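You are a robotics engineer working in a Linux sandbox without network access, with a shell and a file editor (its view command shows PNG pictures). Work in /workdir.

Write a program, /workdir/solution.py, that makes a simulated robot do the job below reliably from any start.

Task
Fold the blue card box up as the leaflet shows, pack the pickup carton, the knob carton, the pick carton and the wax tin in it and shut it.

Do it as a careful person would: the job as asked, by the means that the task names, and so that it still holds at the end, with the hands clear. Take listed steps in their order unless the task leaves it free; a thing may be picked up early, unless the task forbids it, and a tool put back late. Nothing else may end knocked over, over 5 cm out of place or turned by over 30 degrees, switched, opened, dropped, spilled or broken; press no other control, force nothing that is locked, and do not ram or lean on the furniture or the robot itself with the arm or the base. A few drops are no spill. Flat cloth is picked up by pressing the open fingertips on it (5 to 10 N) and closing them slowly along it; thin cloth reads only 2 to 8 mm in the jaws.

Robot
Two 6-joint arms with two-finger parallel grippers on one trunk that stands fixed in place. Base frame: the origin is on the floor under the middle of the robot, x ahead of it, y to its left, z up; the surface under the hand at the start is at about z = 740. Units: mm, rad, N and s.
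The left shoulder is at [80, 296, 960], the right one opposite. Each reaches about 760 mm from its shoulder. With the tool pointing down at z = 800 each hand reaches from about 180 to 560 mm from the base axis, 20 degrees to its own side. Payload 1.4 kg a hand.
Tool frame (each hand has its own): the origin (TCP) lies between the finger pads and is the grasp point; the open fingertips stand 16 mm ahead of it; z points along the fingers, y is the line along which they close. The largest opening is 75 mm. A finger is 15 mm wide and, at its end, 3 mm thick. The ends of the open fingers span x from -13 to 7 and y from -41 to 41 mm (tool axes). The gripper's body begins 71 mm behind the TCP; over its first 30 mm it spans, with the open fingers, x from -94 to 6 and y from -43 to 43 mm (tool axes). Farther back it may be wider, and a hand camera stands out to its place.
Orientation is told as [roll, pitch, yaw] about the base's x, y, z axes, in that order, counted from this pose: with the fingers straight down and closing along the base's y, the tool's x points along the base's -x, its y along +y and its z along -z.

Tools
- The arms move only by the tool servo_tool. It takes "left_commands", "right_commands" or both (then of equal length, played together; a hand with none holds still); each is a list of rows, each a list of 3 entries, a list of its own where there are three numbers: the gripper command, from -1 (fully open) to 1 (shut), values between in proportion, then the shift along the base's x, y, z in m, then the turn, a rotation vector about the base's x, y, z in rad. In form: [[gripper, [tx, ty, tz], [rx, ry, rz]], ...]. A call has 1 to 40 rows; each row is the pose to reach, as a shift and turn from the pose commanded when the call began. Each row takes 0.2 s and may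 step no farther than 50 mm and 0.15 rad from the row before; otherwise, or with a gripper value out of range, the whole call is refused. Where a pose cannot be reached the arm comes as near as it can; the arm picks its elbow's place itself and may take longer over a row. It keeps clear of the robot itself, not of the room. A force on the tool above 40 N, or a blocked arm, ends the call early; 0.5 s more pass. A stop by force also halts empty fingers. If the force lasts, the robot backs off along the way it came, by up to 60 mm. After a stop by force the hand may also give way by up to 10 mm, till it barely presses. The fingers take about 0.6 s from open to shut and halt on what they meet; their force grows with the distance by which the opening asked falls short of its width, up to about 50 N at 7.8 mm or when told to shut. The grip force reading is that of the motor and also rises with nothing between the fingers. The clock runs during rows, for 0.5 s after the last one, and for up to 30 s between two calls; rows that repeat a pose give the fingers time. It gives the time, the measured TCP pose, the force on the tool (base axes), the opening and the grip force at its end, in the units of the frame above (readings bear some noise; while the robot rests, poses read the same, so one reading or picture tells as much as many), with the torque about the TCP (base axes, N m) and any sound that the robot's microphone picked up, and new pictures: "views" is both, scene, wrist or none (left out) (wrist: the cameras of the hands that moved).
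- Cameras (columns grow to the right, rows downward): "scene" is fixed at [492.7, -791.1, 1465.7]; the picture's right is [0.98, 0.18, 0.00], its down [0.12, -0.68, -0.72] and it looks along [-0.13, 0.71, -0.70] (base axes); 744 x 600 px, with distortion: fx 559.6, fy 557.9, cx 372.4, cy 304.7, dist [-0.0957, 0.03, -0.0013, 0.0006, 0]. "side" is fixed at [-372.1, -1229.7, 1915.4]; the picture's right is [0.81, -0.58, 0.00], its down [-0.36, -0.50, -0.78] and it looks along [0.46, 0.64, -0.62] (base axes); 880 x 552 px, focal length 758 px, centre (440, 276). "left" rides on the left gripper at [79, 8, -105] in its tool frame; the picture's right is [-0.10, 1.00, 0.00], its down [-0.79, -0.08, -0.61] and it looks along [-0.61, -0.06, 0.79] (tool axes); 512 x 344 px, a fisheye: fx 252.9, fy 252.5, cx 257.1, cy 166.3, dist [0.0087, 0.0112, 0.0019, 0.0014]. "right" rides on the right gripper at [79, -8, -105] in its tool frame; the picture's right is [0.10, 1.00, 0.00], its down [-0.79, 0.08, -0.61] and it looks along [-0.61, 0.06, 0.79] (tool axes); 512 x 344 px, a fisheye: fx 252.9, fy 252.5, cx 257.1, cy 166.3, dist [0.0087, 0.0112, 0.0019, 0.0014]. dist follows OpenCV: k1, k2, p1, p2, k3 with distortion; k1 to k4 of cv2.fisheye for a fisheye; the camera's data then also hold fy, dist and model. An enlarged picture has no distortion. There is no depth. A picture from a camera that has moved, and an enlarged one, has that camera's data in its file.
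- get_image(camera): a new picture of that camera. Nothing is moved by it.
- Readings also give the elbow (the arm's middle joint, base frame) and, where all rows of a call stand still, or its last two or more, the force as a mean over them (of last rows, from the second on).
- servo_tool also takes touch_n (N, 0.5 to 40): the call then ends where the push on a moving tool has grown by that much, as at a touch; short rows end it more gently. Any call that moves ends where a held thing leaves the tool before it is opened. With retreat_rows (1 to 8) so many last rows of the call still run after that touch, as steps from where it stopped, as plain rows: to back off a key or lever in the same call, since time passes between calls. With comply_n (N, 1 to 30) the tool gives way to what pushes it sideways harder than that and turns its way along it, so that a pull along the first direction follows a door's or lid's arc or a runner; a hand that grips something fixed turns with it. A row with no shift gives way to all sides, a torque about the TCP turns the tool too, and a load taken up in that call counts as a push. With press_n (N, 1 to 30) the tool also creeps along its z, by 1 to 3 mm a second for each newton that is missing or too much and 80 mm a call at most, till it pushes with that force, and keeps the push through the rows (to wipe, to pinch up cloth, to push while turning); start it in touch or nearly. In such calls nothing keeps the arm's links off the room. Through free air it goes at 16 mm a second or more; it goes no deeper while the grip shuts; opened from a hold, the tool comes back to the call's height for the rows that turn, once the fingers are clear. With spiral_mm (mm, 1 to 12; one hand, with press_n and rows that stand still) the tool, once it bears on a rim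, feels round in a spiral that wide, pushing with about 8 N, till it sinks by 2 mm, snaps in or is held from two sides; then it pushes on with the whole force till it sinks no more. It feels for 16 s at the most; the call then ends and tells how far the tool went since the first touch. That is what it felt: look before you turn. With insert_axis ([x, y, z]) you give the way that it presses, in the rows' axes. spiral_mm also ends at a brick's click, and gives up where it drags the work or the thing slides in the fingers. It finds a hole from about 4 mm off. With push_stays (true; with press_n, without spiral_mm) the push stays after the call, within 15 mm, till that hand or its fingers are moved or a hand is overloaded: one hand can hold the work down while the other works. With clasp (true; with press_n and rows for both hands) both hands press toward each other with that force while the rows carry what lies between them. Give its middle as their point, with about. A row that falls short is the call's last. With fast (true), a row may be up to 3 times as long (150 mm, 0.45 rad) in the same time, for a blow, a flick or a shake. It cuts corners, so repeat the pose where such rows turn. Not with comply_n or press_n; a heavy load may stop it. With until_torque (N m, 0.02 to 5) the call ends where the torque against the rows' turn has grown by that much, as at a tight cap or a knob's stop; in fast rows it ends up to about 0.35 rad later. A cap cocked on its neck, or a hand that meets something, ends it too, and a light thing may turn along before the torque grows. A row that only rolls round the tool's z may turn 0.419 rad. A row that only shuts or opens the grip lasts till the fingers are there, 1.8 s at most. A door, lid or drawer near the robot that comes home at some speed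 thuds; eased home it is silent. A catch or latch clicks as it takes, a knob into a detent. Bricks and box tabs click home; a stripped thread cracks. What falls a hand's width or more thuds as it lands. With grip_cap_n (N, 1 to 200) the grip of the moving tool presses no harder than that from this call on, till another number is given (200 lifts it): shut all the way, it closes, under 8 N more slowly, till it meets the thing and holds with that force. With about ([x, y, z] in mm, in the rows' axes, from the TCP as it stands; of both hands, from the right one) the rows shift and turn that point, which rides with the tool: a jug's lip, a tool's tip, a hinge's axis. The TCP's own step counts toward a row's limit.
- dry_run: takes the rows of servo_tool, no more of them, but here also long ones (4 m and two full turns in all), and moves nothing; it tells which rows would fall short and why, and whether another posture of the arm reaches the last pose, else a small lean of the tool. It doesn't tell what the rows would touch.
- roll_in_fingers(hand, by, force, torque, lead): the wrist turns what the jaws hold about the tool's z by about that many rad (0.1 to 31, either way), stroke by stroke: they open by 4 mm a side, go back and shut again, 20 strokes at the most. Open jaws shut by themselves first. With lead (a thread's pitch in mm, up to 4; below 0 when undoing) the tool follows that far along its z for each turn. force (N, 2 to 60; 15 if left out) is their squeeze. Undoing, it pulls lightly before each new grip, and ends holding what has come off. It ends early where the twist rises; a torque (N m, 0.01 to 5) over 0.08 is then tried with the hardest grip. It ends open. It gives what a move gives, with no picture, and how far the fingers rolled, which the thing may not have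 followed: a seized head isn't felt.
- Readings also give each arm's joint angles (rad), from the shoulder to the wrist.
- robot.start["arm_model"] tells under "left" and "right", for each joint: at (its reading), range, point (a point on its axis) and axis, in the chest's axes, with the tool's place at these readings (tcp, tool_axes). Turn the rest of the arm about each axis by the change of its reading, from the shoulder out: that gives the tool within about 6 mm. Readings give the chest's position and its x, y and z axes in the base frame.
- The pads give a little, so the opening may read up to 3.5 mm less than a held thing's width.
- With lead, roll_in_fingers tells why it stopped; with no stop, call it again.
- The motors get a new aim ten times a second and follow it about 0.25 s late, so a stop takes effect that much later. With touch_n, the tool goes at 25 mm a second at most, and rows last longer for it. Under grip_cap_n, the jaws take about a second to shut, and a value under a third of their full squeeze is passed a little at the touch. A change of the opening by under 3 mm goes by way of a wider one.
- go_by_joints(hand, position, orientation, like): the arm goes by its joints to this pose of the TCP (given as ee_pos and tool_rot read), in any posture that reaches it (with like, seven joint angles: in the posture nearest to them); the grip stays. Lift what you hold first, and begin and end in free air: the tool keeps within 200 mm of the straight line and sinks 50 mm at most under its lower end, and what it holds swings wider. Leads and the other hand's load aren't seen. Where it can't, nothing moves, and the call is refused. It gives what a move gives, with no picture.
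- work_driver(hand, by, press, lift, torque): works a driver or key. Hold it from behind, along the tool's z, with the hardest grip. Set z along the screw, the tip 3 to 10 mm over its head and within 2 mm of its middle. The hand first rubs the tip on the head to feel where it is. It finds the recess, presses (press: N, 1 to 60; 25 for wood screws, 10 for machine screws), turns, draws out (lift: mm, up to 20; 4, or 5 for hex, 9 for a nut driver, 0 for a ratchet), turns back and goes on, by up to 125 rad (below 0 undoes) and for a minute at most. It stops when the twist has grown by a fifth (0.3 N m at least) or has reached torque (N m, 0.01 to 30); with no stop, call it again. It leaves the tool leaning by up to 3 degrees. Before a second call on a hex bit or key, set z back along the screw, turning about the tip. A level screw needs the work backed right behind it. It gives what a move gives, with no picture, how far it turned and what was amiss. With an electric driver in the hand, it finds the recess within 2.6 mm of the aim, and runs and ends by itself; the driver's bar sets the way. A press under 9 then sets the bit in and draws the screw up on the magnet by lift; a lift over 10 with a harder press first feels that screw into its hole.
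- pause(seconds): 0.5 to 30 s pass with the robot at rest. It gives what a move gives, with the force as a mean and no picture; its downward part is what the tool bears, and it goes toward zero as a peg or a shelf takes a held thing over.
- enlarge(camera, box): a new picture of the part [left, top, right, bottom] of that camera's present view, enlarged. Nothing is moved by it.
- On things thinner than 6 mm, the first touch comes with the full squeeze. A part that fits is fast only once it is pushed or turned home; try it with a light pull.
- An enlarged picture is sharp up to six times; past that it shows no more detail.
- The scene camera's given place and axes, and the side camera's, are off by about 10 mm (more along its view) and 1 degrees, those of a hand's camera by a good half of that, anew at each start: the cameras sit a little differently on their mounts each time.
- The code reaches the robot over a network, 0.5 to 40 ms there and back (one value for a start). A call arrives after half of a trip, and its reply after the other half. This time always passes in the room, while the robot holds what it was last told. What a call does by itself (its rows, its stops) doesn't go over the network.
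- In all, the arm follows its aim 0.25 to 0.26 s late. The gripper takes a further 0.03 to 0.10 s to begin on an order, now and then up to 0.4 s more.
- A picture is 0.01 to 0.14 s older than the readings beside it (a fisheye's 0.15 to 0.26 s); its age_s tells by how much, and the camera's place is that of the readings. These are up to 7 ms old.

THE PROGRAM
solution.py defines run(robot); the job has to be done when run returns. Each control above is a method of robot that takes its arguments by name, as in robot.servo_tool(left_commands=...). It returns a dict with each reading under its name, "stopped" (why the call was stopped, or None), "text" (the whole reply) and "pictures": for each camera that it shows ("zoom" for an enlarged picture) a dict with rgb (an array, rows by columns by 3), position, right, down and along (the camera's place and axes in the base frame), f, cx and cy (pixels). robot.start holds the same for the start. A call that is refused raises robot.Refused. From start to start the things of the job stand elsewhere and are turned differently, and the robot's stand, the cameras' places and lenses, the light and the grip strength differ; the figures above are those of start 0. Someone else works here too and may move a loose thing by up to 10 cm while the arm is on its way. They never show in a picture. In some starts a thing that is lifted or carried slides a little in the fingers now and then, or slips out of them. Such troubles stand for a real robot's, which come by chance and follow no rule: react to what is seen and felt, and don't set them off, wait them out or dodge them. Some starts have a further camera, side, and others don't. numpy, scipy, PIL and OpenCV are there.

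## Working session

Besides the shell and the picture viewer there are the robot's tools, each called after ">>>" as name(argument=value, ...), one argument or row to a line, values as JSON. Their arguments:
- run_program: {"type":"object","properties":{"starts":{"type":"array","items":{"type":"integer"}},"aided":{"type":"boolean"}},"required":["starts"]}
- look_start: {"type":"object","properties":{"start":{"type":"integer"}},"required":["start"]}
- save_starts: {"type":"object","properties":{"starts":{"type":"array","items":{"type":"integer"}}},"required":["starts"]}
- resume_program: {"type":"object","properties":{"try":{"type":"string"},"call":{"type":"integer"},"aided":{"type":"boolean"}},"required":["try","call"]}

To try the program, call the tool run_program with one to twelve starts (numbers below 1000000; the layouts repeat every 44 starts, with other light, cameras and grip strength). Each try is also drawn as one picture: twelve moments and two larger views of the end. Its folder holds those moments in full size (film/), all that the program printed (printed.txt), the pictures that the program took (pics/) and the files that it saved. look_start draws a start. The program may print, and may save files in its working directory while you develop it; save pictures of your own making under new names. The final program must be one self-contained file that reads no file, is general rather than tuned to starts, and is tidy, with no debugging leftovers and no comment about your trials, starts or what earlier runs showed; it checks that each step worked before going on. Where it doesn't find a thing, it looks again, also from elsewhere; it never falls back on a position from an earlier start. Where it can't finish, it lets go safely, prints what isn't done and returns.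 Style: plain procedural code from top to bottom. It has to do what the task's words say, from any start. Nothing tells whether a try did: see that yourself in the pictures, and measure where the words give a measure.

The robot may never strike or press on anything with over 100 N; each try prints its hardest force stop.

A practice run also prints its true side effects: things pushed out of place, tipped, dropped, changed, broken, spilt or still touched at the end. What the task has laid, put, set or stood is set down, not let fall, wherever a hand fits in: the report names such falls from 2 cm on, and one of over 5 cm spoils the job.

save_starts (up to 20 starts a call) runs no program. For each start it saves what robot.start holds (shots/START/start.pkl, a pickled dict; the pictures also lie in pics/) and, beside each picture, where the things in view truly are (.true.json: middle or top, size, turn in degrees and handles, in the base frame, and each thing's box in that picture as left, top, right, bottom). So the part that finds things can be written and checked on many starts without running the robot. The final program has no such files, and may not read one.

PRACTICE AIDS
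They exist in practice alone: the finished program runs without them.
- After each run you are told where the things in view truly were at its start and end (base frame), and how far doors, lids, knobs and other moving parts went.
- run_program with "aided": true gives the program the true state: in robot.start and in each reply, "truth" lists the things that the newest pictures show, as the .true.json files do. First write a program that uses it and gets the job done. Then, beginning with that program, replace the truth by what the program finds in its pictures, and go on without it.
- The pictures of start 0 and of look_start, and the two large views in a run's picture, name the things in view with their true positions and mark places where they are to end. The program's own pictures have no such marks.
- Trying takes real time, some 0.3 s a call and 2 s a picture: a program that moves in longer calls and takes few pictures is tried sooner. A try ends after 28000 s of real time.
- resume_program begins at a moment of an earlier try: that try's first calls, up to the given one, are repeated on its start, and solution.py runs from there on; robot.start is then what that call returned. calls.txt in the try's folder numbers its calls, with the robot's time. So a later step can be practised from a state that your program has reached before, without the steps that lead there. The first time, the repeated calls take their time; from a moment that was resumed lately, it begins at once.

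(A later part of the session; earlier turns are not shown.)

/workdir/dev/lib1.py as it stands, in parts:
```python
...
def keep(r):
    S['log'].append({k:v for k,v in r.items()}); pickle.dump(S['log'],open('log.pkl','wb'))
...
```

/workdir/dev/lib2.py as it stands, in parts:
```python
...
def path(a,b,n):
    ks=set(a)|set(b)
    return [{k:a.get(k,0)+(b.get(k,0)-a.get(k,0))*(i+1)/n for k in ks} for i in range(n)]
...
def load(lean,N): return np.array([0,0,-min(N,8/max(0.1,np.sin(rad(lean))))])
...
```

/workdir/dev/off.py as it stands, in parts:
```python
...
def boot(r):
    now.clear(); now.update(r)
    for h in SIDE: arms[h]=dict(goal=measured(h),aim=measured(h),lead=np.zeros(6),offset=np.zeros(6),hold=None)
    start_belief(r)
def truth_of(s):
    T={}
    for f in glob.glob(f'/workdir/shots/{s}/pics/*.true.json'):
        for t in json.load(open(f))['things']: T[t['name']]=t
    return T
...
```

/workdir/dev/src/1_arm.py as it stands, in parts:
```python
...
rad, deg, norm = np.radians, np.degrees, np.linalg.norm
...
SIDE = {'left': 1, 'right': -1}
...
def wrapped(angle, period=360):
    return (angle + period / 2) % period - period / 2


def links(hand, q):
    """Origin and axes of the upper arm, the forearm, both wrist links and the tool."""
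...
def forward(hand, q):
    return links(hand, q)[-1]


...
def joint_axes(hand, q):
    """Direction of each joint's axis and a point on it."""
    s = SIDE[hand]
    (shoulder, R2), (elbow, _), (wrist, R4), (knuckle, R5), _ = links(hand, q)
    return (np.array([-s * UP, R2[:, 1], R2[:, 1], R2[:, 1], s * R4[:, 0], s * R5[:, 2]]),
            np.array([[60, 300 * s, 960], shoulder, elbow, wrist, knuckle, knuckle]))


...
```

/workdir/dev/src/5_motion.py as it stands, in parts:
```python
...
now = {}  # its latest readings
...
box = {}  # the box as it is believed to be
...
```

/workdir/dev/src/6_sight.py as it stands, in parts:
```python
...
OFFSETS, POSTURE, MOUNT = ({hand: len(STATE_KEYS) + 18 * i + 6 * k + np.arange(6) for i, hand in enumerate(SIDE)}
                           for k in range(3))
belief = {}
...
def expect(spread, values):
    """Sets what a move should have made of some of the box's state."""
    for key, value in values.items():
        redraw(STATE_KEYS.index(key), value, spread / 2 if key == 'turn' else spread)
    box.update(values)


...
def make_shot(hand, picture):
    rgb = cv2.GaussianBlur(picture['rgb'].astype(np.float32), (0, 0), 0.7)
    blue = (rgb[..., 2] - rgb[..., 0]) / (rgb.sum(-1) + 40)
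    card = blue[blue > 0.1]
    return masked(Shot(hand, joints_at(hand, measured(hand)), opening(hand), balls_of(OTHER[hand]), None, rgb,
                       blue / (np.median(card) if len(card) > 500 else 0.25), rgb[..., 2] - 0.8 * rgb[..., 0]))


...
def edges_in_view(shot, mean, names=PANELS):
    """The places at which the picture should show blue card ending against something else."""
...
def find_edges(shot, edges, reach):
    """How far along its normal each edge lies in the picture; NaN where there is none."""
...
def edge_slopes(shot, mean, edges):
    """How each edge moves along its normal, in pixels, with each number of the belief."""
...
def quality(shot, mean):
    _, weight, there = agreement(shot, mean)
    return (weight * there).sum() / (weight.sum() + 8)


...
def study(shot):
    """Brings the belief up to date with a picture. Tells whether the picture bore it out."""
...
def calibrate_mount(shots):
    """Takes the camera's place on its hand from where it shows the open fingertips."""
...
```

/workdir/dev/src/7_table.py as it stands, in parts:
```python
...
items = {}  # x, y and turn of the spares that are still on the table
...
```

>>> run_program(
  starts=[3,5,10,12],
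)

```text
start 3: the program ran to its end; ended at 92 s after 43 calls; force stops 0; side effects: none; picture: runs/086_start3/film.png
truly, at the start (base frame, mm): blue card box middle [419.0, -141.0, 741.0], turned -172.0 degrees; pickup carton middle [705.0, 116.0, 753.0], turned 42.0 degrees; blue card box inside top [419.0, -143.0, 743.0], turned -172.0 degrees; knob carton middle [550.0, 100.0, 752.0], turned -147.0 degrees; pick carton middle [442.0, 144.0, 749.0], turned -76.0 degrees; wax tin middle [535.0, 191.0, 749.0], turned 53.0 degrees; red thumb nut middle [453.0, 470.0, 813.0], turned -90.0 degrees; white spacer middle [453.0, 470.0, 802.0], turned -93.0 degrees; blue card box right side middle [292.0, -160.0, 741.0], turned to -0.0 degrees (shut 90.0, open 0.0); crank middle [453.0, 435.0, 805.0], turned -90.0 degrees; blue card box right front ear middle [277.0, -53.0, 741.0], turned to -0.0 degrees (shut 90.0, open 0.0); rusty roller middle [453.0, 470.0, 778.0], turned -90.0 degrees; blue card box right back ear middle [308.0, -266.0, 741.0], turned to 0.0 degrees (shut 90.0, open 0.0); small black nut middle [476.0, 503.0, 779.0], turned -90.0 degrees; blue card box front wall middle [403.0, -34.0, 741.0], turned to -0.0 degrees (shut 90.0, open 0.0); brass guide roller middle [476.0, 503.0, 767.0], turned -90.0 degrees
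truly, at the end (base frame, mm): blue card box middle [419.0, -141.0, 741.0], turned -172.0 degrees; pickup carton middle [705.0, 116.0, 753.0], turned 42.0 degrees; blue card box inside top [419.0, -143.0, 743.0], turned -172.0 degrees; knob carton middle [550.0, 100.0, 752.0], turned -147.0 degrees; pick carton middle [442.0, 144.0, 749.0], turned -76.0 degrees; wax tin middle [535.0, 191.0, 749.0], turned 53.0 degrees; blue card box right lid wing middle [333.0, -370.0, 741.0], turned to 0.0 degrees (shut 90.0, open 0.0); blue card box lid middle [449.0, -350.0, 741.0], turned to -0.0 degrees (shut 90.0, open 0.0); blue card box right back ear middle [308.0, -266.0, 741.0], turned to 0.0 degrees (shut 90.0, open 0.0); blue card box back wall middle [434.0, -248.0, 741.0], turned to -0.0 degrees (shut 90.0, open 0.0); blue card box lid flap middle [463.0, -448.0, 741.0], turned to -0.0 degrees (shut 90.0, open 0.0); blue card box left lid wing middle [566.0, -337.0, 741.0], turned to 0.0 degrees (shut 90.0, open 0.0); blue card box right side middle [292.0, -160.0, 741.0], turned to -0.0 degrees (shut 90.0, open 0.0); blue card box left back ear middle [561.0, -230.0, 741.0], turned to 0.0 degrees (shut 90.0, open 0.0); crank middle [453.0, 435.0, 805.0], turned -90.0 degrees; red thumb nut middle [453.0, 470.0, 813.0], turned -90.0 degrees
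truly, parts that move: blue card box right side turns from 90 (shut) to 0 (open) degrees: -0 at the start, -0 to -0 on the way, -0 at the end; blue card box right front ear turns from 90 (shut) to 0 (open) degrees: -0 at the start, -0 to -0 on the way, -0 at the end; blue card box right back ear turns from 90 (shut) to 0 (open) degrees: 0 at the start, 0 to 0 on the way, 0 at the end; blue card box front wall turns from 90 (shut) to 0 (open) degrees: -0 at the start, -0 to -0 on the way, -0 at the end; blue card box right lid wing turns from 90 (shut) to 0 (open) degrees: 0 at the start, 0 to 0 on the way, 0 at the end; blue card box lid flap turns from 90 (shut) to 0 (open) degrees: -0 at the start, -0 to -0 on the way, -0 at the end; blue card box lid turns from 90 (shut) to 0 (open) degrees: -0 at the start, -0 to -0 on the way, -0 at the end; blue card box back wall turns from 90 (shut) to 0 (open) degrees: -0 at the start, -0 to -0 on the way, -0 at the end
[True, True, True, True, True, True]
[ 411.7 -147.6    7.3]

start 5: the program ran to its end; ended at 103 s after 44 calls; force stops 0; side effects: none; picture: runs/086_start5/film.png
truly, at the start (base frame, mm): blue card box middle [376.0, -138.0, 741.0], turned -155.0 degrees; pickup carton middle [516.0, 97.0, 753.0], turned 101.0 degrees; blue card box inside top [377.0, -140.0, 743.0], turned -155.0 degrees; knob carton middle [239.0, 124.0, 752.0], turned -170.0 degrees; pick carton middle [431.0, 266.0, 749.0], turned 63.0 degrees; wax tin middle [332.0, 144.0, 749.0], turned 94.0 degrees; blue card box front wall middle [329.0, -40.0, 741.0], turned to -0.0 degrees (shut 90.0, open 0.0); blue card box wall top middle [317.0, -13.0, 741.0], turned to 0.0 degrees (shut 90.0, open 0.0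); new roller middle [338.0, 310.0, 758.0], turned -70.0 degrees; blue card box inner wall middle [304.0, 13.0, 741.0], turned to 0.0 degrees (shut 90.0, open 0.0); blue card box right front ear middle [214.0, -96.0, 741.0], turned to -0.0 degrees (shut 90.0, open 0.0); blue card box right side middle [260.0, -193.0, 741.0], turned to 0.0 degrees (shut 90.0, open 0.0); blue card box left front ear middle [446.0, 14.0, 741.0], turned to -0.0 degrees (shut 90.0, open 0.0); blue card box left side middle [492.0, -84.0, 741.0], turned to -0.0 degrees (shut 90.0, open 0.0); crank middle [353.0, 435.0, 805.0], turned -90.0 degrees; blue card box back wall middle [422.0, -236.0, 741.0], turned to 0.0 degrees (shut 90.0, open 0.0)
truly, at the end (base frame, mm): blue card box middle [376.0, -138.0, 741.0], turned -155.0 degrees; pickup carton middle [516.0, 97.0, 753.0], turned 101.0 degrees; blue card box inside top [377.0, -140.0, 743.0], turned -155.0 degrees; knob carton middle [239.0, 124.0, 752.0], turned -170.0 degrees; pick carton middle [431.0, 266.0, 749.0], turned 63.0 degrees; wax tin middle [332.0, 144.0, 749.0], turned 94.0 degrees; blue card box back wall middle [422.0, -236.0, 741.0], turned to 0.0 degrees (shut 90.0, open 0.0); blue card box lid middle [466.0, -329.0, 741.0], turned to -0.0 degrees (shut 90.0, open 0.0); blue card box right back ear middle [306.0, -290.0, 741.0], turned to 0.0 degrees (shut 90.0, open 0.0); blue card box right lid wing middle [361.0, -383.0, 741.0], turned to 0.0 degrees (shut 90.0, open 0.0); blue card box left back ear middle [538.0, -181.0, 741.0], turned to 0.0 degrees (shut 90.0, open 0.0); blue card box left lid wing middle [574.0, -282.0, 741.0], turned to 0.0 degrees (shut 90.0, open 0.0); blue card box lid flap middle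 [508.0, -418.0, 741.0], turned to -0.0 degrees (shut 90.0, open 0.0); blue card box right side middle [260.0, -193.0, 741.0], turned to 0.0 degrees (shut 90.0, open 0.0); crank middle [353.0, 435.0, 805.0], turned -90.0 degrees; red thumb nut middle [353.0, 470.0, 813.0], turned -90.0 degrees
truly, parts that move: blue card box front wall turns from 90 (shut) to 0 (open) degrees: -0 at the start, -0 to -0 on the way, -0 at the end; blue card box wall top turns from 90 (shut) to 0 (open) degrees: 0 at the start, 0 to 0 on the way, 0 at the end; blue card box inner wall turns from 90 (shut) to 0 (open) degrees: 0 at the start, 0 to 0 on the way, 0 at the end; blue card box right front ear turns from 90 (shut) to 0 (open) degrees: -0 at the start, -0 to -0 on the way, -0 at the end; blue card box right side turns from 90 (shut) to 0 (open) degrees: 0 at the start, 0 to 0 on the way, 0 at the end; blue card box left front ear turns from 90 (shut) to 0 (open) degrees: -0 at the start, -0 to -0 on the way, -0 at the end; blue card box left side turns from 90 (shut) to 0 (open) degrees: -0 at the start, -0 to -0 on the way, -0 at the end; blue card box back wall turns from 90 (shut) to 0 (open) degrees: 0 at the start, 0 to 0 on the way, 0 at the end
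[True, True, True, True, True, True]
[ 388.9 -146.5   24.2]

start 10: the program ran to its end; ended at 89 s after 43 calls; force stops 0; side effects: none; picture: runs/086_start10/film.png
truly, at the start (base frame, mm): blue card box middle [370.0, -212.0, 741.0], turned -151.0 degrees; pickup carton middle [521.0, 118.0, 753.0], turned 2.0 degrees; blue card box inside top [371.0, -214.0, 743.0], turned -151.0 degrees; knob carton middle [480.0, 55.0, 752.0], turned -174.0 degrees; pick carton middle [267.0, 52.0, 749.0], turned -149.0 degrees; wax tin middle [196.0, 181.0, 749.0], turned 152.0 degrees; red thumb nut middle [303.0, 420.0, 813.0], turned -90.0 degrees; small black nut middle [326.0, 453.0, 779.0], turned -90.0 degrees; brass guide roller middle [326.0, 453.0, 767.0], turned -90.0 degrees; rusty roller middle [303.0, 420.0, 778.0], turned -90.0 degrees; crank middle [303.0, 385.0, 805.0], turned -90.0 degrees; small black nut middle [326.0, 387.0, 779.0], turned -90.0 degrees; brass guide roller middle [326.0, 387.0, 767.0], turned -90.0 degrees; blue card box front wall middle [318.0, -117.0, 741.0], turned to -0.0 degrees (shut 90.0, open 0.0); blue card box wall top middle [304.0, -91.0, 741.0], turned to 0.0 degrees (shut 90.0, open 0.0); blue card box inner wall middle [290.0, -65.0, 741.0], turned to 0.0 degrees (shut 90.0, open 0.0)
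truly, at the end (base frame, mm): blue card box middle [370.0, -212.0, 741.0], turned -151.0 degrees; pickup carton middle [521.0, 118.0, 753.0], turned 2.0 degrees; blue card box inside top [371.0, -214.0, 743.0], turned -151.0 degrees; knob carton middle [480.0, 55.0, 752.0], turned -174.0 degrees; pick carton middle [267.0, 52.0, 749.0], turned -149.0 degrees; wax tin middle [196.0, 181.0, 749.0], turned 152.0 degrees; red thumb nut middle [303.0, 420.0, 813.0], turned -90.0 degrees; crank middle [303.0, 385.0, 805.0], turned -90.0 degrees; blue card box inner wall middle [290.0, -65.0, 741.0], turned to 0.0 degrees (shut 90.0, open 0.0); small black nut middle [326.0, 387.0, 779.0], turned -90.0 degrees; blue card box wall top middle [304.0, -91.0, 741.0], turned to 0.0 degrees (shut 90.0, open 0.0); brass guide roller middle [326.0, 387.0, 767.0], turned -90.0 degrees; rusty roller middle [303.0, 420.0, 778.0], turned -90.0 degrees; blue card box right front ear middle [206.0, -180.0, 741.0], turned to -0.0 degrees (shut 90.0, open 0.0); small black nut middle [326.0, 453.0, 779.0], turned -90.0 degrees; blue card box front wall middle [318.0, -117.0, 741.0], turned to -0.0 degrees (shut 90.0, open 0.0)
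truly, parts that move: blue card box front wall turns from 90 (shut) to 0 (open) degrees: -0 at the start, -0 to -0 on the way, -0 at the end; blue card box wall top turns from 90 (shut) to 0 (open) degrees: 0 at the start, 0 to 0 on the way, 0 at the end; blue card box inner wall turns from 90 (shut) to 0 (open) degrees: 0 at the start, 0 to 0 on the way, 0 at the end; blue card box left front ear turns from 90 (shut) to 0 (open) degrees: -0 at the start, -0 to -0 on the way, -0 at the end; blue card box left side turns from 90 (shut) to 0 (open) degrees: -0 at the start, -0 to -0 on the way, -0 at the end; blue card box right lid wing turns from 90 (shut) to 0 (open) degrees: 0 at the start, 0 to 0 on the way, 0 at the end; blue card box right back ear turns from 90 (shut) to 0 (open) degrees: 0 at the start, 0 to 0 on the way, 0 at the end; blue card box back wall turns from 90 (shut) to 0 (open) degrees: -0 at the start, -0 to -0 on the way, -0 at the end
[True, True, True, True, True, True]
[ 380.3 -203.9   30.1]

start 12: the program crashed; ended at 46 s after 27 calls; force stops 1, the hardest at 40 N; side effects: none; picture: runs/086_start12/film.png
truly, at the start (base frame, mm): blue card box middle [479.0, -218.0, 741.0], turned 146.0 degrees; pickup carton middle [616.0, 215.0, 753.0], turned -28.0 degrees; blue card box inside top [478.0, -220.0, 743.0], turned 146.0 degrees; knob carton middle [375.0, 111.0, 752.0], turned -160.0 degrees; pick carton middle [504.0, 228.0, 749.0], turned -96.0 degrees; wax tin middle [279.0, 5.0, 749.0], turned 94.0 degrees; blue card box right side middle [373.0, -147.0, 741.0], turned to -0.0 degrees (shut 90.0, open 0.0); new roller middle [388.0, 310.0, 758.0], turned -70.0 degrees; blue card box right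 back ear middle [313.0, -236.0, 741.0], turned to 0.0 degrees (shut 90.0, open 0.0); blue card box right front ear middle [433.0, -58.0, 741.0], turned to -0.0 degrees (shut 90.0, open 0.0); crank middle [403.0, 435.0, 805.0], turned -90.0 degrees; blue card box back wall middle [419.0, -308.0, 741.0], turned to -0.0 degrees (shut 90.0, open 0.0); blue card box right lid wing middle [262.0, -331.0, 741.0], turned to 0.0 degrees (shut 90.0, open 0.0); blue card box front wall middle [540.0, -128.0, 741.0], turned to -0.0 degrees (shut 90.0, open 0.0); small black nut middle [426.0, 437.0, 779.0], turned -90.0 degrees; blue card box wall top middle [556.0, -104.0, 741.0], turned to 0.0 degrees (shut 90.0, open 0.0)
truly, at the end (base frame, mm): blue card box middle [479.0, -218.0, 741.0], turned 146.0 degrees; pickup carton middle [616.0, 215.0, 753.0], turned -28.0 degrees; blue card box inside top [478.0, -220.0, 743.0], turned 146.0 degrees; knob carton middle [375.0, 111.0, 752.0], turned -160.0 degrees; pick carton middle [504.0, 228.0, 749.0], turned -96.0 degrees; wax tin middle [279.0, 5.0, 749.0], turned 94.0 degrees; blue card box right front ear middle [433.0, -58.0, 741.0], turned to -0.0 degrees (shut 90.0, open 0.0); blue card box right side middle [373.0, -147.0, 741.0], turned to -0.0 degrees (shut 90.0, open 0.0); blue card box front wall middle [540.0, -128.0, 741.0], turned to -0.0 degrees (shut 90.0, open 0.0); blue card box right back ear middle [313.0, -236.0, 741.0], turned to 0.0 degrees (shut 90.0, open 0.0); blue card box wall top middle [556.0, -104.0, 741.0], turned to 0.0 degrees (shut 90.0, open 0.0); blue card box inner wall middle [573.0, -79.0, 741.0], turned to 0.0 degrees (shut 90.0, open 0.0); blue card box back wall middle [419.0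, -308.0, 741.0], turned to -0.0 degrees (shut 90.0, open 0.0); blue card box right lid wing middle [262.0, -331.0, 741.0], turned to 0.0 degrees (shut 90.0, open 0.0); blue card box lid middle [362.0, -394.0, 741.0], turned to -0.0 degrees (shut 90.0, open 0.0); blue card box left front ear middle [645.0, -200.0, 741.0], turned to -0.0 degrees (shut 90.0, open 0.0)
truly, parts that move: blue card box right side turns from 90 (shut) to 0 (open) degrees: -0 at the start, -0 to -0 on the way, -0 at the end; blue card box right back ear turns from 90 (shut) to 0 (open) degrees: 0 at the start, 0 to 0 on the way, 0 at the end; blue card box right front ear turns from 90 (shut) to 0 (open) degrees: -0 at the start, -0 to -0 on the way, -0 at the end; blue card box back wall turns from 90 (shut) to 0 (open) degrees: -0 at the start, -0 to -0 on the way, -0 at the end; blue card box right lid wing turns from 90 (shut) to 0 (open) degrees: 0 at the start, 0 to 0 on the way, 0 at the end; blue card box front wall turns from 90 (shut) to 0 (open) degrees: -0 at the start, -0 to -0 on the way, -0 at the end; blue card box wall top turns from 90 (shut) to 0 (open) degrees: 0 at the start, 0 to 0 on the way, 0 at the end; blue card box lid flap turns from 90 (shut) to 0 (open) degrees: -0 at the start, -0 to -0 on the way, -0 at the end
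[True, True, True, True, True, True]
Traceback (most recent call last):
  File "solution.py", line 1447, in run
    travel(*best_view([hand],[over_floor(box,0,v,0) for v in (100,-50,-220)],OFFSETS[hand])); look(hand); out.append({**now,'hand':hand})
    ~~~~~~^^^^^^^^^^^^^^^^^^^^^^^^^^^^^^^^^^^^^^^^^^^^^^^^^^^^^^^^^^^^^^^^^^^^^^^^^^^^^^^^^^
  File "solution.py", line 804, in travel
    return move(hand, *ways, target, *then, step=45)
  File "solution.py", line 726, in move
    return play(hand, rows)
  File "solution.py", line 711, in play
    return send(hand, aims)
  File "solution.py", line 693, in send
    raise Setback(stop)
<run_path>.Setback: stopped in row 3 (left hand): the force on the tool passed its limit at 40 N (the readings are from after the stop); the commanded pose is now the measured one
```

```bash
cd /workdir/runs; tail -5 086_start12/calls.txt | cut -c1-400; ls 086_start12 086_start12/film; cat > /tmp/t4.py <<'E'
exec(open('/workdir/dev/off.py').read())
for s in (3,5,10):
    L=pickle.load(open(f'/workdir/runs/086_start{s}/survey.pkl','rb')); T=truth_of(s); boot(L[0]); shots=[]; b=T['blue card box']
    for r in L[1:]:
        now.update(r); shots.append(make_shot(r['hand'],r['pictures'][r['hand']]))
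    for h in SIDE: calibrate_mount([x for x in shots if x.hand==h])
    shots=list(map(masked,shots)); keep=(belief['mean'].copy(),belief['cov'].copy())
    for known in (0,1):
        belief.update(mean=keep[0].copy(),cov=keep[1].copy())
        if known: expect(0.4,dict(x=b['centre'][0],y=b['centre'][1],turn=wrapped(b['yaw']+180)))
        P=[]
        for x in sorted(shots[:6],key=lambda x:-int(((x.blue>.5)*x.seen).sum()))+shots[6:]:
            ok=study(x); P.append(belief['mean'][POSTURE[x.hand]].copy())
            if s==5 and known: print(x.hand,ok,round(quality(x,belief['mean']),2),np.round(deg(x.q)),np.round(10*P[-1]))
        print(s,known,'box err',np.r_[box['x']-b['centre'][0],box['y']-b['centre'][1],wrapped(box['turn']-b['yaw']-180)],'posture rms',np.round(np.sqrt(np.mean(np.square(P),0))*100))
        for h in SIDE: print('   ',h,belief['mean'][OFFSETS[h]],belief['mean'][MOUNT[h]])
E
export OMP_NUM_THREADS=1 OPENBLAS_NUM_THREADS=1; python3 /tmp/t4.py
```

```text
23 38.1 s servo_tool
24 38.8 s servo_tool
25 41.0 s servo_tool
26 41.7 s servo_tool
27 45.6 s servo_tool
086_start12:
calls.txt
film
film.png
pics
printed.txt
solution.py

086_start12/film:
00_0s.png
01_7s.png
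02_7s.png
03_13s.png
04_22s.png
05_22s.png
06_29s.png
07_29s.png
08_34s.png
09_41s.png
10_41s.png
11_46s.png
3 0 box err [-7.3 -6.6 -0.7] posture rms [11. 14.  8. 16. 13. 10.]
    left [ 1.6  0.1 -0.4  0.   1.7  0.3] [-6.4 -2.6  1.1  0.1 -0.3 -0.2]
    right [ 0.  -0.4  0.6  2.   2.2  0.5] [ 6.   5.4 -4.9  0.2 -0.   0.2]
3 1 box err [-0.9 -0.3 -0.1] posture rms [20. 21. 17. 16. 23. 12.]
    left [ 0.7  0.  -0.2 -0.1  1.7 -0.2] [-6.3 -2.6  0.8  0.1 -0.3 -0.2]
    right [ 0.6  0.6 -0.8  2.2  2.   0.7] [ 4.5  5.4 -2.7  0.2 -0.   0. ]
5 0 box err [12.9 -8.6 -0.8] posture rms [12. 12. 10. 14. 15. 10.]
    left [ 0.5  0.3 -1.  -3.2 -0.4  3.9] [-9.2 -2.2  8.4 -0.3  0.2 -0.7]
    right [-1.2 -0.9  0.3 -2.   0.5  0.8] [ 4.5 -1.7 -0.7  0.6 -0.1  0.1]
right True 0.94 [23. 15. 92. 78. 88. 23.] [ 0. -1.  1. -1.  0.  1.]
right True 0.92 [-31.  20.  85.  80.  93. -30.] [-1. -0.  0. -0.  2. -1.]
left True 0.87 [39. 41. 46. 86. 93. 18.] [ 0. -0. -0. -1. -1.  2.]
right True 0.94 [-5. 12. 86. 67. 89. -5.] [-1. -1.  1.  2.  1.  0.]
left True 0.89 [18. 13. 94. 79. 89. 18.] [-3. -2. -1. -0.  2.  1.]
left True 0.88 [21. 22. 73. 69. 96. 20.] [-0. -1. -0. -0. -1.  2.]
left True 0.69 [ 79.  36.  61.  71. 118.  90.] [ 6.  3. -0. -4. -7.  5.]
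left True 0.55 [ 70.   6. 118.  41. 115.  84.] [ 5. -3.  0.  1. -4. -0.]
left True 0.93 [ 18. -15. 115.  67.  66. -55.] [-2. -3. -2.  1.  2. -1.]
left True 0.8 [40. 44. 68. 51. 68. 67.] [-3.  3.  2. -1.  0.  1.]
left True 0.87 [ 58.  15. 111.  36.  99. -38.] [ 2. -3.  1.  2. -3.  5.]
left True 0.84 [ 67.  58.  48.  83. 118.  19.] [ 3.  5.  2. -2. -7.  5.]
left True 0.87 [ 10.  -2. 120.  56.  53. -40.] [-3. -3. -1. -0.  4. -2.]
right True 0.9 [ 21.  39.  86.  62.  85. -57.] [ 2.  2.  0. -2.  1.  1.]
right True 0.91 [ 57.  -3. 117.  64. 120. 106.] [ 3. -4. -2.  3. -3.  1.]
right True 0.72 [ 53.  -2. 120.  73. 131.  53.] [ 3. -2. -2. -1. -4.  1.]
right True 0.79 [-14. -26. 119.  82.  59. -94.] [ 1. -0.  1.  2. -0. -1.]
right True 0.93 [-25.  21. 114.  35.  67.  74.] [-3. -1.  1.  3.  2. -3.]
right True 0.83 [ 23. -46. 132.  68. 112.  -6.] [-1. -3. -3.  2. -3.  2.]
right True 0.91 [ 18.  27. 107.  38. 120. -17.] [ 3.  2.  2.  0. -2.  2.]
5 1 box err [ 1.5 -0.5 -0. ] posture rms [27. 25. 14. 17. 32. 24.]
    left [ 0.6 -1.6  1.4 -3.  -0.6  4.7] [-8.3 -2.1  7.3 -0.3  0.1 -0.8]
    right [ 0.1 -1.6  1.2 -1.8  0.2  1.1] [ 5.7 -1.  -2.3  0.9 -0.1  0.3]
10 0 box err [10.3  8.3  1.1] posture rms [13. 13. 10. 11. 13. 10.]
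    left [-1.4  0.4 -0.4  1.4  0.9  1.3] [-0.5 -5.5  4.7 -0.1 -0.9  0.3]
    right [ 1.7 -0.9  0.4 -2.9  0.4  0.1] [ 0.9 -4.7 -1.3  0.3 -0.2 -0.2]
10 1 box err [1.  0.3 0.1] posture rms [19. 20. 14. 18. 24. 14.]
    left [-0.3  0.7 -0.7  1.4  0.9  1.5] [-0.7 -5.5  4.8 -0.1 -0.9  0.4]
    right [ 0.8 -2.4  2.6 -3.5  0.2  0. ] [ 2.4 -3.9 -4.   0.6 -0.  -0.1]
```

View /workdir/runs/086_start12/film.png

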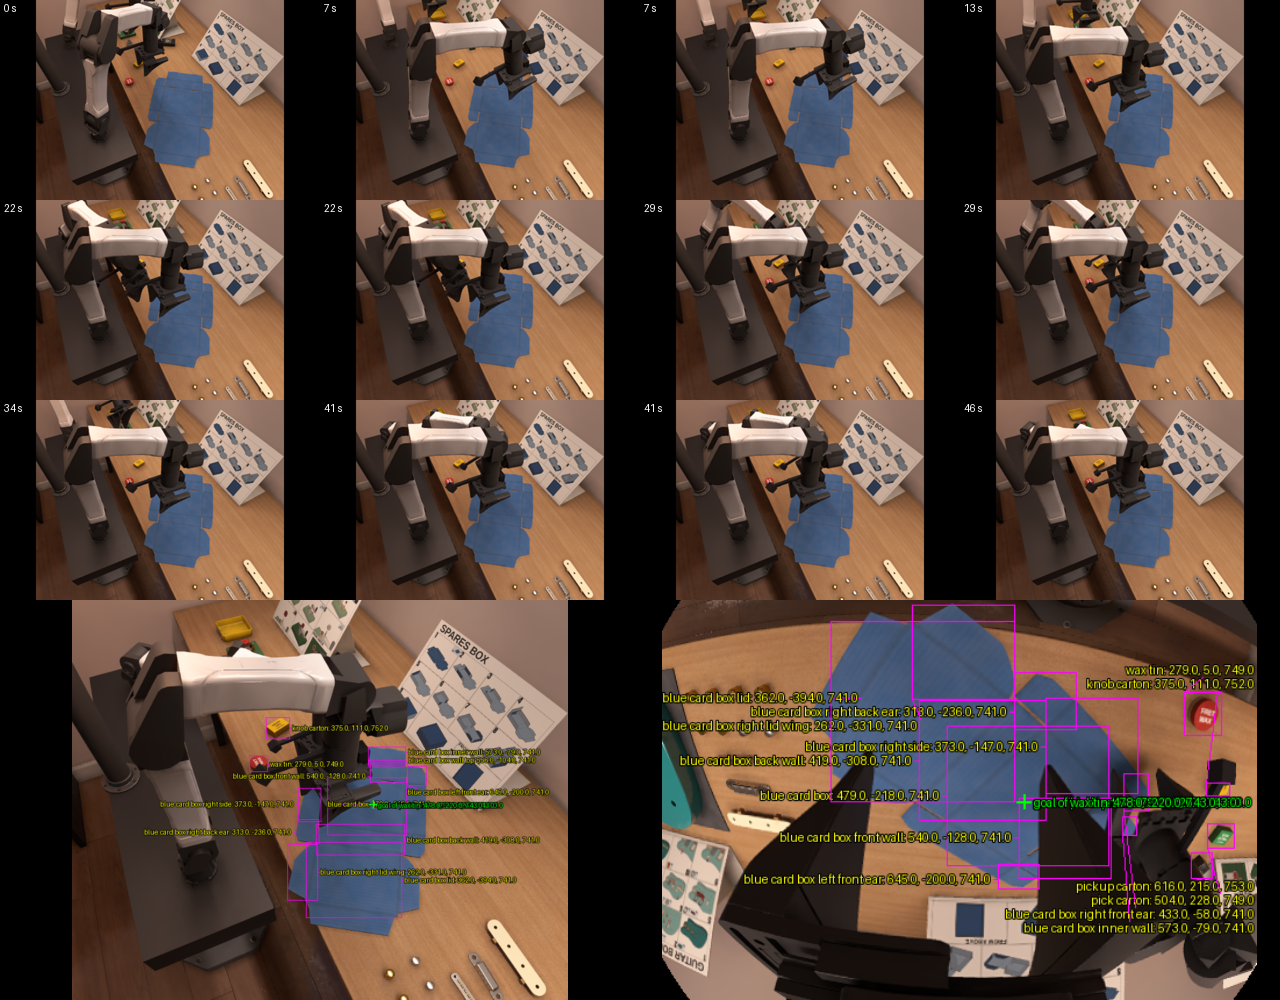

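```bash
cat > /tmp/t5.py <<'E'
exec(open('/workdir/dev/off.py').read())
np.set_printoptions(precision=2)
D={}
if not os.path.exists('/tmp/D.pkl'):
  for s in (3,5,10):
    L=pickle.load(open(f'/workdir/runs/086_start{s}/survey.pkl','rb')); T=truth_of(s); boot(L[0]); shots=[]; b=T['blue card box']
    for r in L[1:]:
        now.update(r); shots.append(make_shot(r['hand'],r['pictures'][r['hand']]))
    for h in SIDE: calibrate_mount([x for x in shots if x.hand==h])
    shots=list(map(masked,shots)); mount={h:(belief['mean'][MOUNT[h]].copy(),belief['cov'][np.ix_(MOUNT[h],MOUNT[h])].copy()) for h in SIDE}
    for x in sorted(shots[:6],key=lambda x:-int(((x.blue>.5)*x.seen).sum()))+shots[6:]: study(x)
    for x in shots:
        study(x); m=belief['mean'].copy(); e=edges_in_view(x,m); sl=edge_slopes(x,m,e); off=find_edges(x,e,np.full(len(e.points),2.)); f=np.isfinite(off); sl=sl[f]; off=off[f]; h=x.hand
        A=np.c_[sl[:,:3],sl[:,OFFSETS[h]],sl[:,MOUNT[h]]]; cur=np.r_[m[:3]-[*b['centre'][:2],wrapped(b['yaw']+180)],m[OFFSETS[h]]+m[POSTURE[h]],m[MOUNT[h]]]
        D.setdefault(s,[]).append((h,x.q,A,off+A@cur,mount[h])); print(s,h,f.sum(),round(off.std(),2),end='; ')
  pickle.dump(D,open('/tmp/D.pkl','wb'))
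D=pickle.load(open('/tmp/D.pkl','rb'))
def jac(h,q):
    ax,pt=joint_axes(h,q); p=forward(h,q)[0]; return np.r_[np.cross(ax,p-pt).T,ax.T],ax,pt,p
def feats(kind,h,q):
    J,ax,pt,p=jac(h,q); Ji=np.linalg.inv(J); L=links(h,q)
    def tw(v=np.zeros(3),w=np.zeros(3),at=np.zeros(3)): return deg(Ji@np.r_[v+np.cross(rad(w),p-at),rad(w)])
    if kind=='shift': return np.array([tw(v=10*e) for e in np.eye(3)]).T
    if kind=='tilt': return np.array([tw(w=e,at=pt[0]) for e in np.eye(3)[:2]]).T
    if kind=='gain': return np.diag(q-rad([30,10,100,65,90,15]))
    if kind=='sag':
        m=[(L[1][0],1.0),(L[2][0],1.0),(L[4][0]-100*L[4][1][:,2],1.2)]
        return np.diag([sum(w*np.cross(c-pt[j],[0,0,-1])@ax[j] for k,(c,w) in enumerate(m) if k>=min(j-1,2))/(800 if j<3 else 150) for j in range(6)])
    if kind=='len': return np.array([tw(v=4*R@e) for _,R in L[:4] for e in np.eye(3)]).T
    if kind=='twist': return np.array([tw(w=0.5*R@e,at=o) for o,R in L[:4] for e in np.eye(3)]).T
for kinds in ((),('box',),('shift',),('tilt',),('gain',),('sag',),('len',),('twist',),('shift','tilt'),('gain','sag'),('box','gain'),('box','sag'),('box','len'),('box','twist'),('gain','len'),('gain','twist')):
    out=[]
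    for s,rows in D.items():
        K=[k for k in kinds if k!='box']; nf=sum(feats(k,'left',rows[0][1]).shape[1] for k in K); n=12+nf; N=3+2*n; H=np.zeros((N,N)); g=np.zeros(N); c=0
        for i,h in enumerate(SIDE):
            o=3+i*n; mm,mc=[r[4] for r in rows if r[0]==h][0]; Mi=np.linalg.inv(mc)
            H[o:o+6,o:o+6]+=np.eye(6)/4; H[o+6:o+12,o+6:o+12]+=Mi; g[o+6:o+12]+=Mi@mm; c+=mm@Mi@mm; H[o+12:o+n,o+12:o+n]+=np.eye(nf)
        H[:3,:3]+=np.diag([1/15**2,1/15**2,1/4]) if 'box' in kinds else np.diag([9,9,9]); ld0=np.linalg.slogdet(H)[1]
        for h,q,A,y,_ in rows:
            o=3+list(SIDE).index(h)*n; B=np.zeros((len(y),N)); B[:,:3]=A[:,:3]; B[:,o:o+12]=A[:,3:]
            if K: B[:,o+12:o+n]=A[:,3:9]@np.hstack([feats(k,h,q) for k in K])
            W=np.linalg.inv(np.eye(len(y))*1.5**2+0.05**2*A[:,3:9]@A[:,3:9].T); H+=B.T@W@B; g+=B.T@W@y; c+=y@W@y
        x=np.linalg.solve(H,g); out.append(f'{c-g@x:6.0f}+{np.linalg.slogdet(H)[1]-ld0:3.0f}')
        if kinds in (('gain',),('shift',),('sag',),('gain','sag')): out.append(f'{x[15:3+n]} {x[15+n:]}\n')
    print(kinds,*out)
E
export OMP_NUM_THREADS=1 OPENBLAS_NUM_THREADS=1; python3 /tmp/t5.py
```

```text
3 right 137 0.3; 3 right 136 0.35; 3 right 196 0.43; 3 left 85 0.52; 3 left 84 0.46; 3 left 131 0.51; 3 left 73 0.42; 3 left 106 0.45; 3 left 126 0.52; 3 left 90 0.56; 3 left 134 0.45; 3 left 88 0.38; 3 left 65 0.74; 3 right 93 0.48; 3 right 147 0.48; 3 right 113 0.35; 3 right 159 0.52; 3 right 133 0.31; 3 right 130 0.34; 3 right 136 0.38; 5 right 114 0.34; 5 right 134 0.3; 5 right 178 0.61; 5 left 125 0.58; 5 left 71 0.32; 5 left 110 0.32; 5 left 105 0.62; 5 left 72 0.56; 5 left 118 0.48; 5 left 90 0.47; 5 left 129 0.42; 5 left 78 0.42; 5 left 117 0.62; 5 right 104 0.42; 5 right 92 0.43; 5 right 82 0.64; 5 right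 53 0.28; 5 right 111 0.5; 5 right 133 0.46; 5 right 107 0.42; 10 right 139 0.34; 10 right 145 0.3; 10 right 139 0.58; 10 left 128 0.46; 10 left 78 0.31; 10 left 102 0.37; 10 left 100 0.39; 10 left 100 0.67; 10 left 52 1.1; 10 left 61 0.62; 10 left 104 0.7; 10 left 137 0.51; 10 left 73 0.45; 10 right 77 0.66; 10 right 101 0.54; 10 right 137 0.45; 10 right 104 0.42; 10 right 92 0.48; 10 right 108 0.4; 10 right 92 0.63; ()    908+118   1137+117    815+116
('box',)    537+134    574+133    525+132
('shift',)    482+144 [ 0.08 -0.11  0.48] [ 1.25  0.36 -0.4 ]
    514+144 [-1.66  0.68  0.6 ] [-0.7   0.1   0.17]
    512+143 [0.21 0.06 0.59] [-0.79 -0.12  0.35]

('tilt',)    752+134    879+134    627+133
('gain',)    621+173 [-0.12  0.36  0.02 -0.6  -0.48  0.05] [-1.04 -1.38 -0.4  -0.63 -0.58 -0.25]
    751+171 [ 0.84  1.46  0.06 -0.23 -1.02  0.13] [ 0.05  0.68  0.1  -0.42 -0.66 -0.02]
    598+170 [-0.02 -0.18 -0.37 -0.94 -0.17 -0.09] [ 0.36  0.53 -0.67 -1.18 -1.19  0.28]

('sag',)    686+146 [0.   0.59 1.2  0.57 1.01 0.28] [ 0.   -0.56  1.2   0.46  1.41  0.31]
    745+144 [0.   1.25 0.15 0.18 2.43 1.48] [ 0.    1.34 -0.37  1.59  0.92  0.42]
    642+142 [0.   0.14 0.29 0.94 0.11 0.42] [ 0.    1.57 -0.3   1.26  1.25  0.86]

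('len',)    740+165    616+164    504+160
('twist',)    839+155   1028+152    674+150
('shift', 'tilt')    392+159    431+160    417+159
('gain', 'sag')    547+191 [-0.09 -0.29  0.17 -0.18  0.05  0.04  0.    1.12  1.13  0.39  1.13  0.25] [-0.91 -0.56 -0.38 -0.32  0.44 -0.24  0.   -0.66  1.76  0.2   1.95 -0.76]
    561+188 [ 1.12  0.72  0.11 -0.1  -0.46  0.39  0.    0.87  0.12 -0.03  0.79  4.12] [ 0.21  1.64 -0.38  0.46 -0.38 -0.03  0.   -0.5  -1.83  2.21  0.41  0.51]
    506+185 [ 0.05 -0.51 -0.16 -0.68 -0.23 -0.03  0.    0.64  0.9   0.25 -0.18  0.36] [ 0.59  1.56 -0.5  -0.27 -1.15  0.36  0.   -0.21 -0.92  1.58 -0.12  2.24]

('box', 'gain')    424+188    433+186    412+185
('box', 'sag')    382+161    428+160    419+158
('box', 'len')    386+179    398+179    390+176
('box', 'twist')    482+170    511+169    478+166
('gain', 'len')    513+209    509+208    423+204
('gain', 'twist')    574+205    623+205    495+200
```

```bash
cd /tmp; python3 - <<'E'
s=open('/tmp/t5.py').read()
s=s.replace("    if kind=='len'","""    if kind=='sag1': return feats('sag',h,q).sum(1,keepdims=True)
    if kind=='sag2': f=feats('sag',h,q); return np.c_[f[:,:3].sum(1),f[:,3:].sum(1)]
    if kind=='play': return np.tanh(feats('sag',h,q)*10)[:,3:].sum(1,keepdims=True)*.3
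    if kind=='len'""")
a=s.index("for kinds in (()"); b=s.index("    out=[]")
s=s[:a]+"for kinds in (('box','sag1'),('box','sag2'),('box','play'),('box','sag1','play'),('sag1','shift'),('sag1','shift','tilt'),('sag1','len'),('box','sag1','len'),('box','sag1','tilt'),('box','sag1','gain'),('box','sag1','twist')):\n"+s[b:]
s=s.replace("if kinds in (('gain',),('shift',),('sag',),('gain','sag')): out.append(f'{x[15:3+n]} {x[15+n:]}\\n')","if nf<5: out.append(f'{x[:3]} {x[15:3+n]} {x[15+n:]}\\n')")
open('/tmp/t5.py','w').write(s)
E
export OMP_NUM_THREADS=1 OPENBLAS_NUM_THREADS=1; python3 /tmp/t5.py
```

```text
('box', 'sag1')    431+144 [-10.75  -7.73  -0.73] [0.51] [0.71]
    439+143 [ 8.7  -9.92 -1.07] [0.73] [0.85]
    429+141 [6.5  7.05 1.06] [0.6] [0.93]

('box', 'sag2')    397+151 [-9.89 -6.77 -0.65] [0.53 0.52] [0.19 0.99]
    437+150 [  8.73 -10.18  -1.1 ] [0.56 0.84] [0.93 0.82]
    425+149 [6.52 6.64 0.98] [0.41 0.76] [1.04 0.88]

('box', 'play')    440+144 [-9.33 -6.21 -0.5 ] [0.26] [0.76]
    504+143 [ 9.9  -9.54 -0.93] [0.54] [0.48]
    493+141 [7.59 6.58 1.06] [0.51] [0.39]

('box', 'sag1', 'play')    403+152 [-9.76 -6.65 -0.62] [ 0.62 -0.18] [0.3  0.57]
    438+151 [ 8.75 -9.87 -1.06] [0.67 0.11] [0.79 0.06]
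    426+149 [6.42 6.84 1.01] [0.51 0.17] [ 1.02 -0.14]

('sag1', 'shift')    358+154 [ 0.   -0.02  0.06] [ 0.62  0.2  -0.09  0.16] [ 0.76  1.32  0.57 -0.48]
    407+153 [ 0.06 -0.02  0.16] [ 0.61 -1.72  0.49  0.48] [ 0.84 -0.5   0.07  0.17]
    428+152 [0.12 0.02 0.05] [ 0.46  0.27 -0.05  0.44] [ 0.95 -0.73 -0.13  0.22]

('sag1', 'shift', 'tilt')    273+169    329+169    349+167
('sag1', 'len')    673+173    585+172    498+168
('box', 'sag1', 'len')    324+188    370+188    376+183
('box', 'sag1', 'tilt')    363+159 [-10.22  -9.1   -0.91] [ 0.41  0.27 -0.99] [ 0.74 -0.34  0.08]
    347+159 [10.37 -7.81 -0.82] [ 0.54  1.19 -0.03] [ 0.95 -0.13 -0.78]
    349+157 [8.23 6.45 0.93] [ 0.23  0.77 -1.06] [ 0.9   0.07 -0.44]

('box', 'sag1', 'gain')    377+195    397+194    390+192
('box', 'sag1', 'twist')    388+180    396+177    385+174
```

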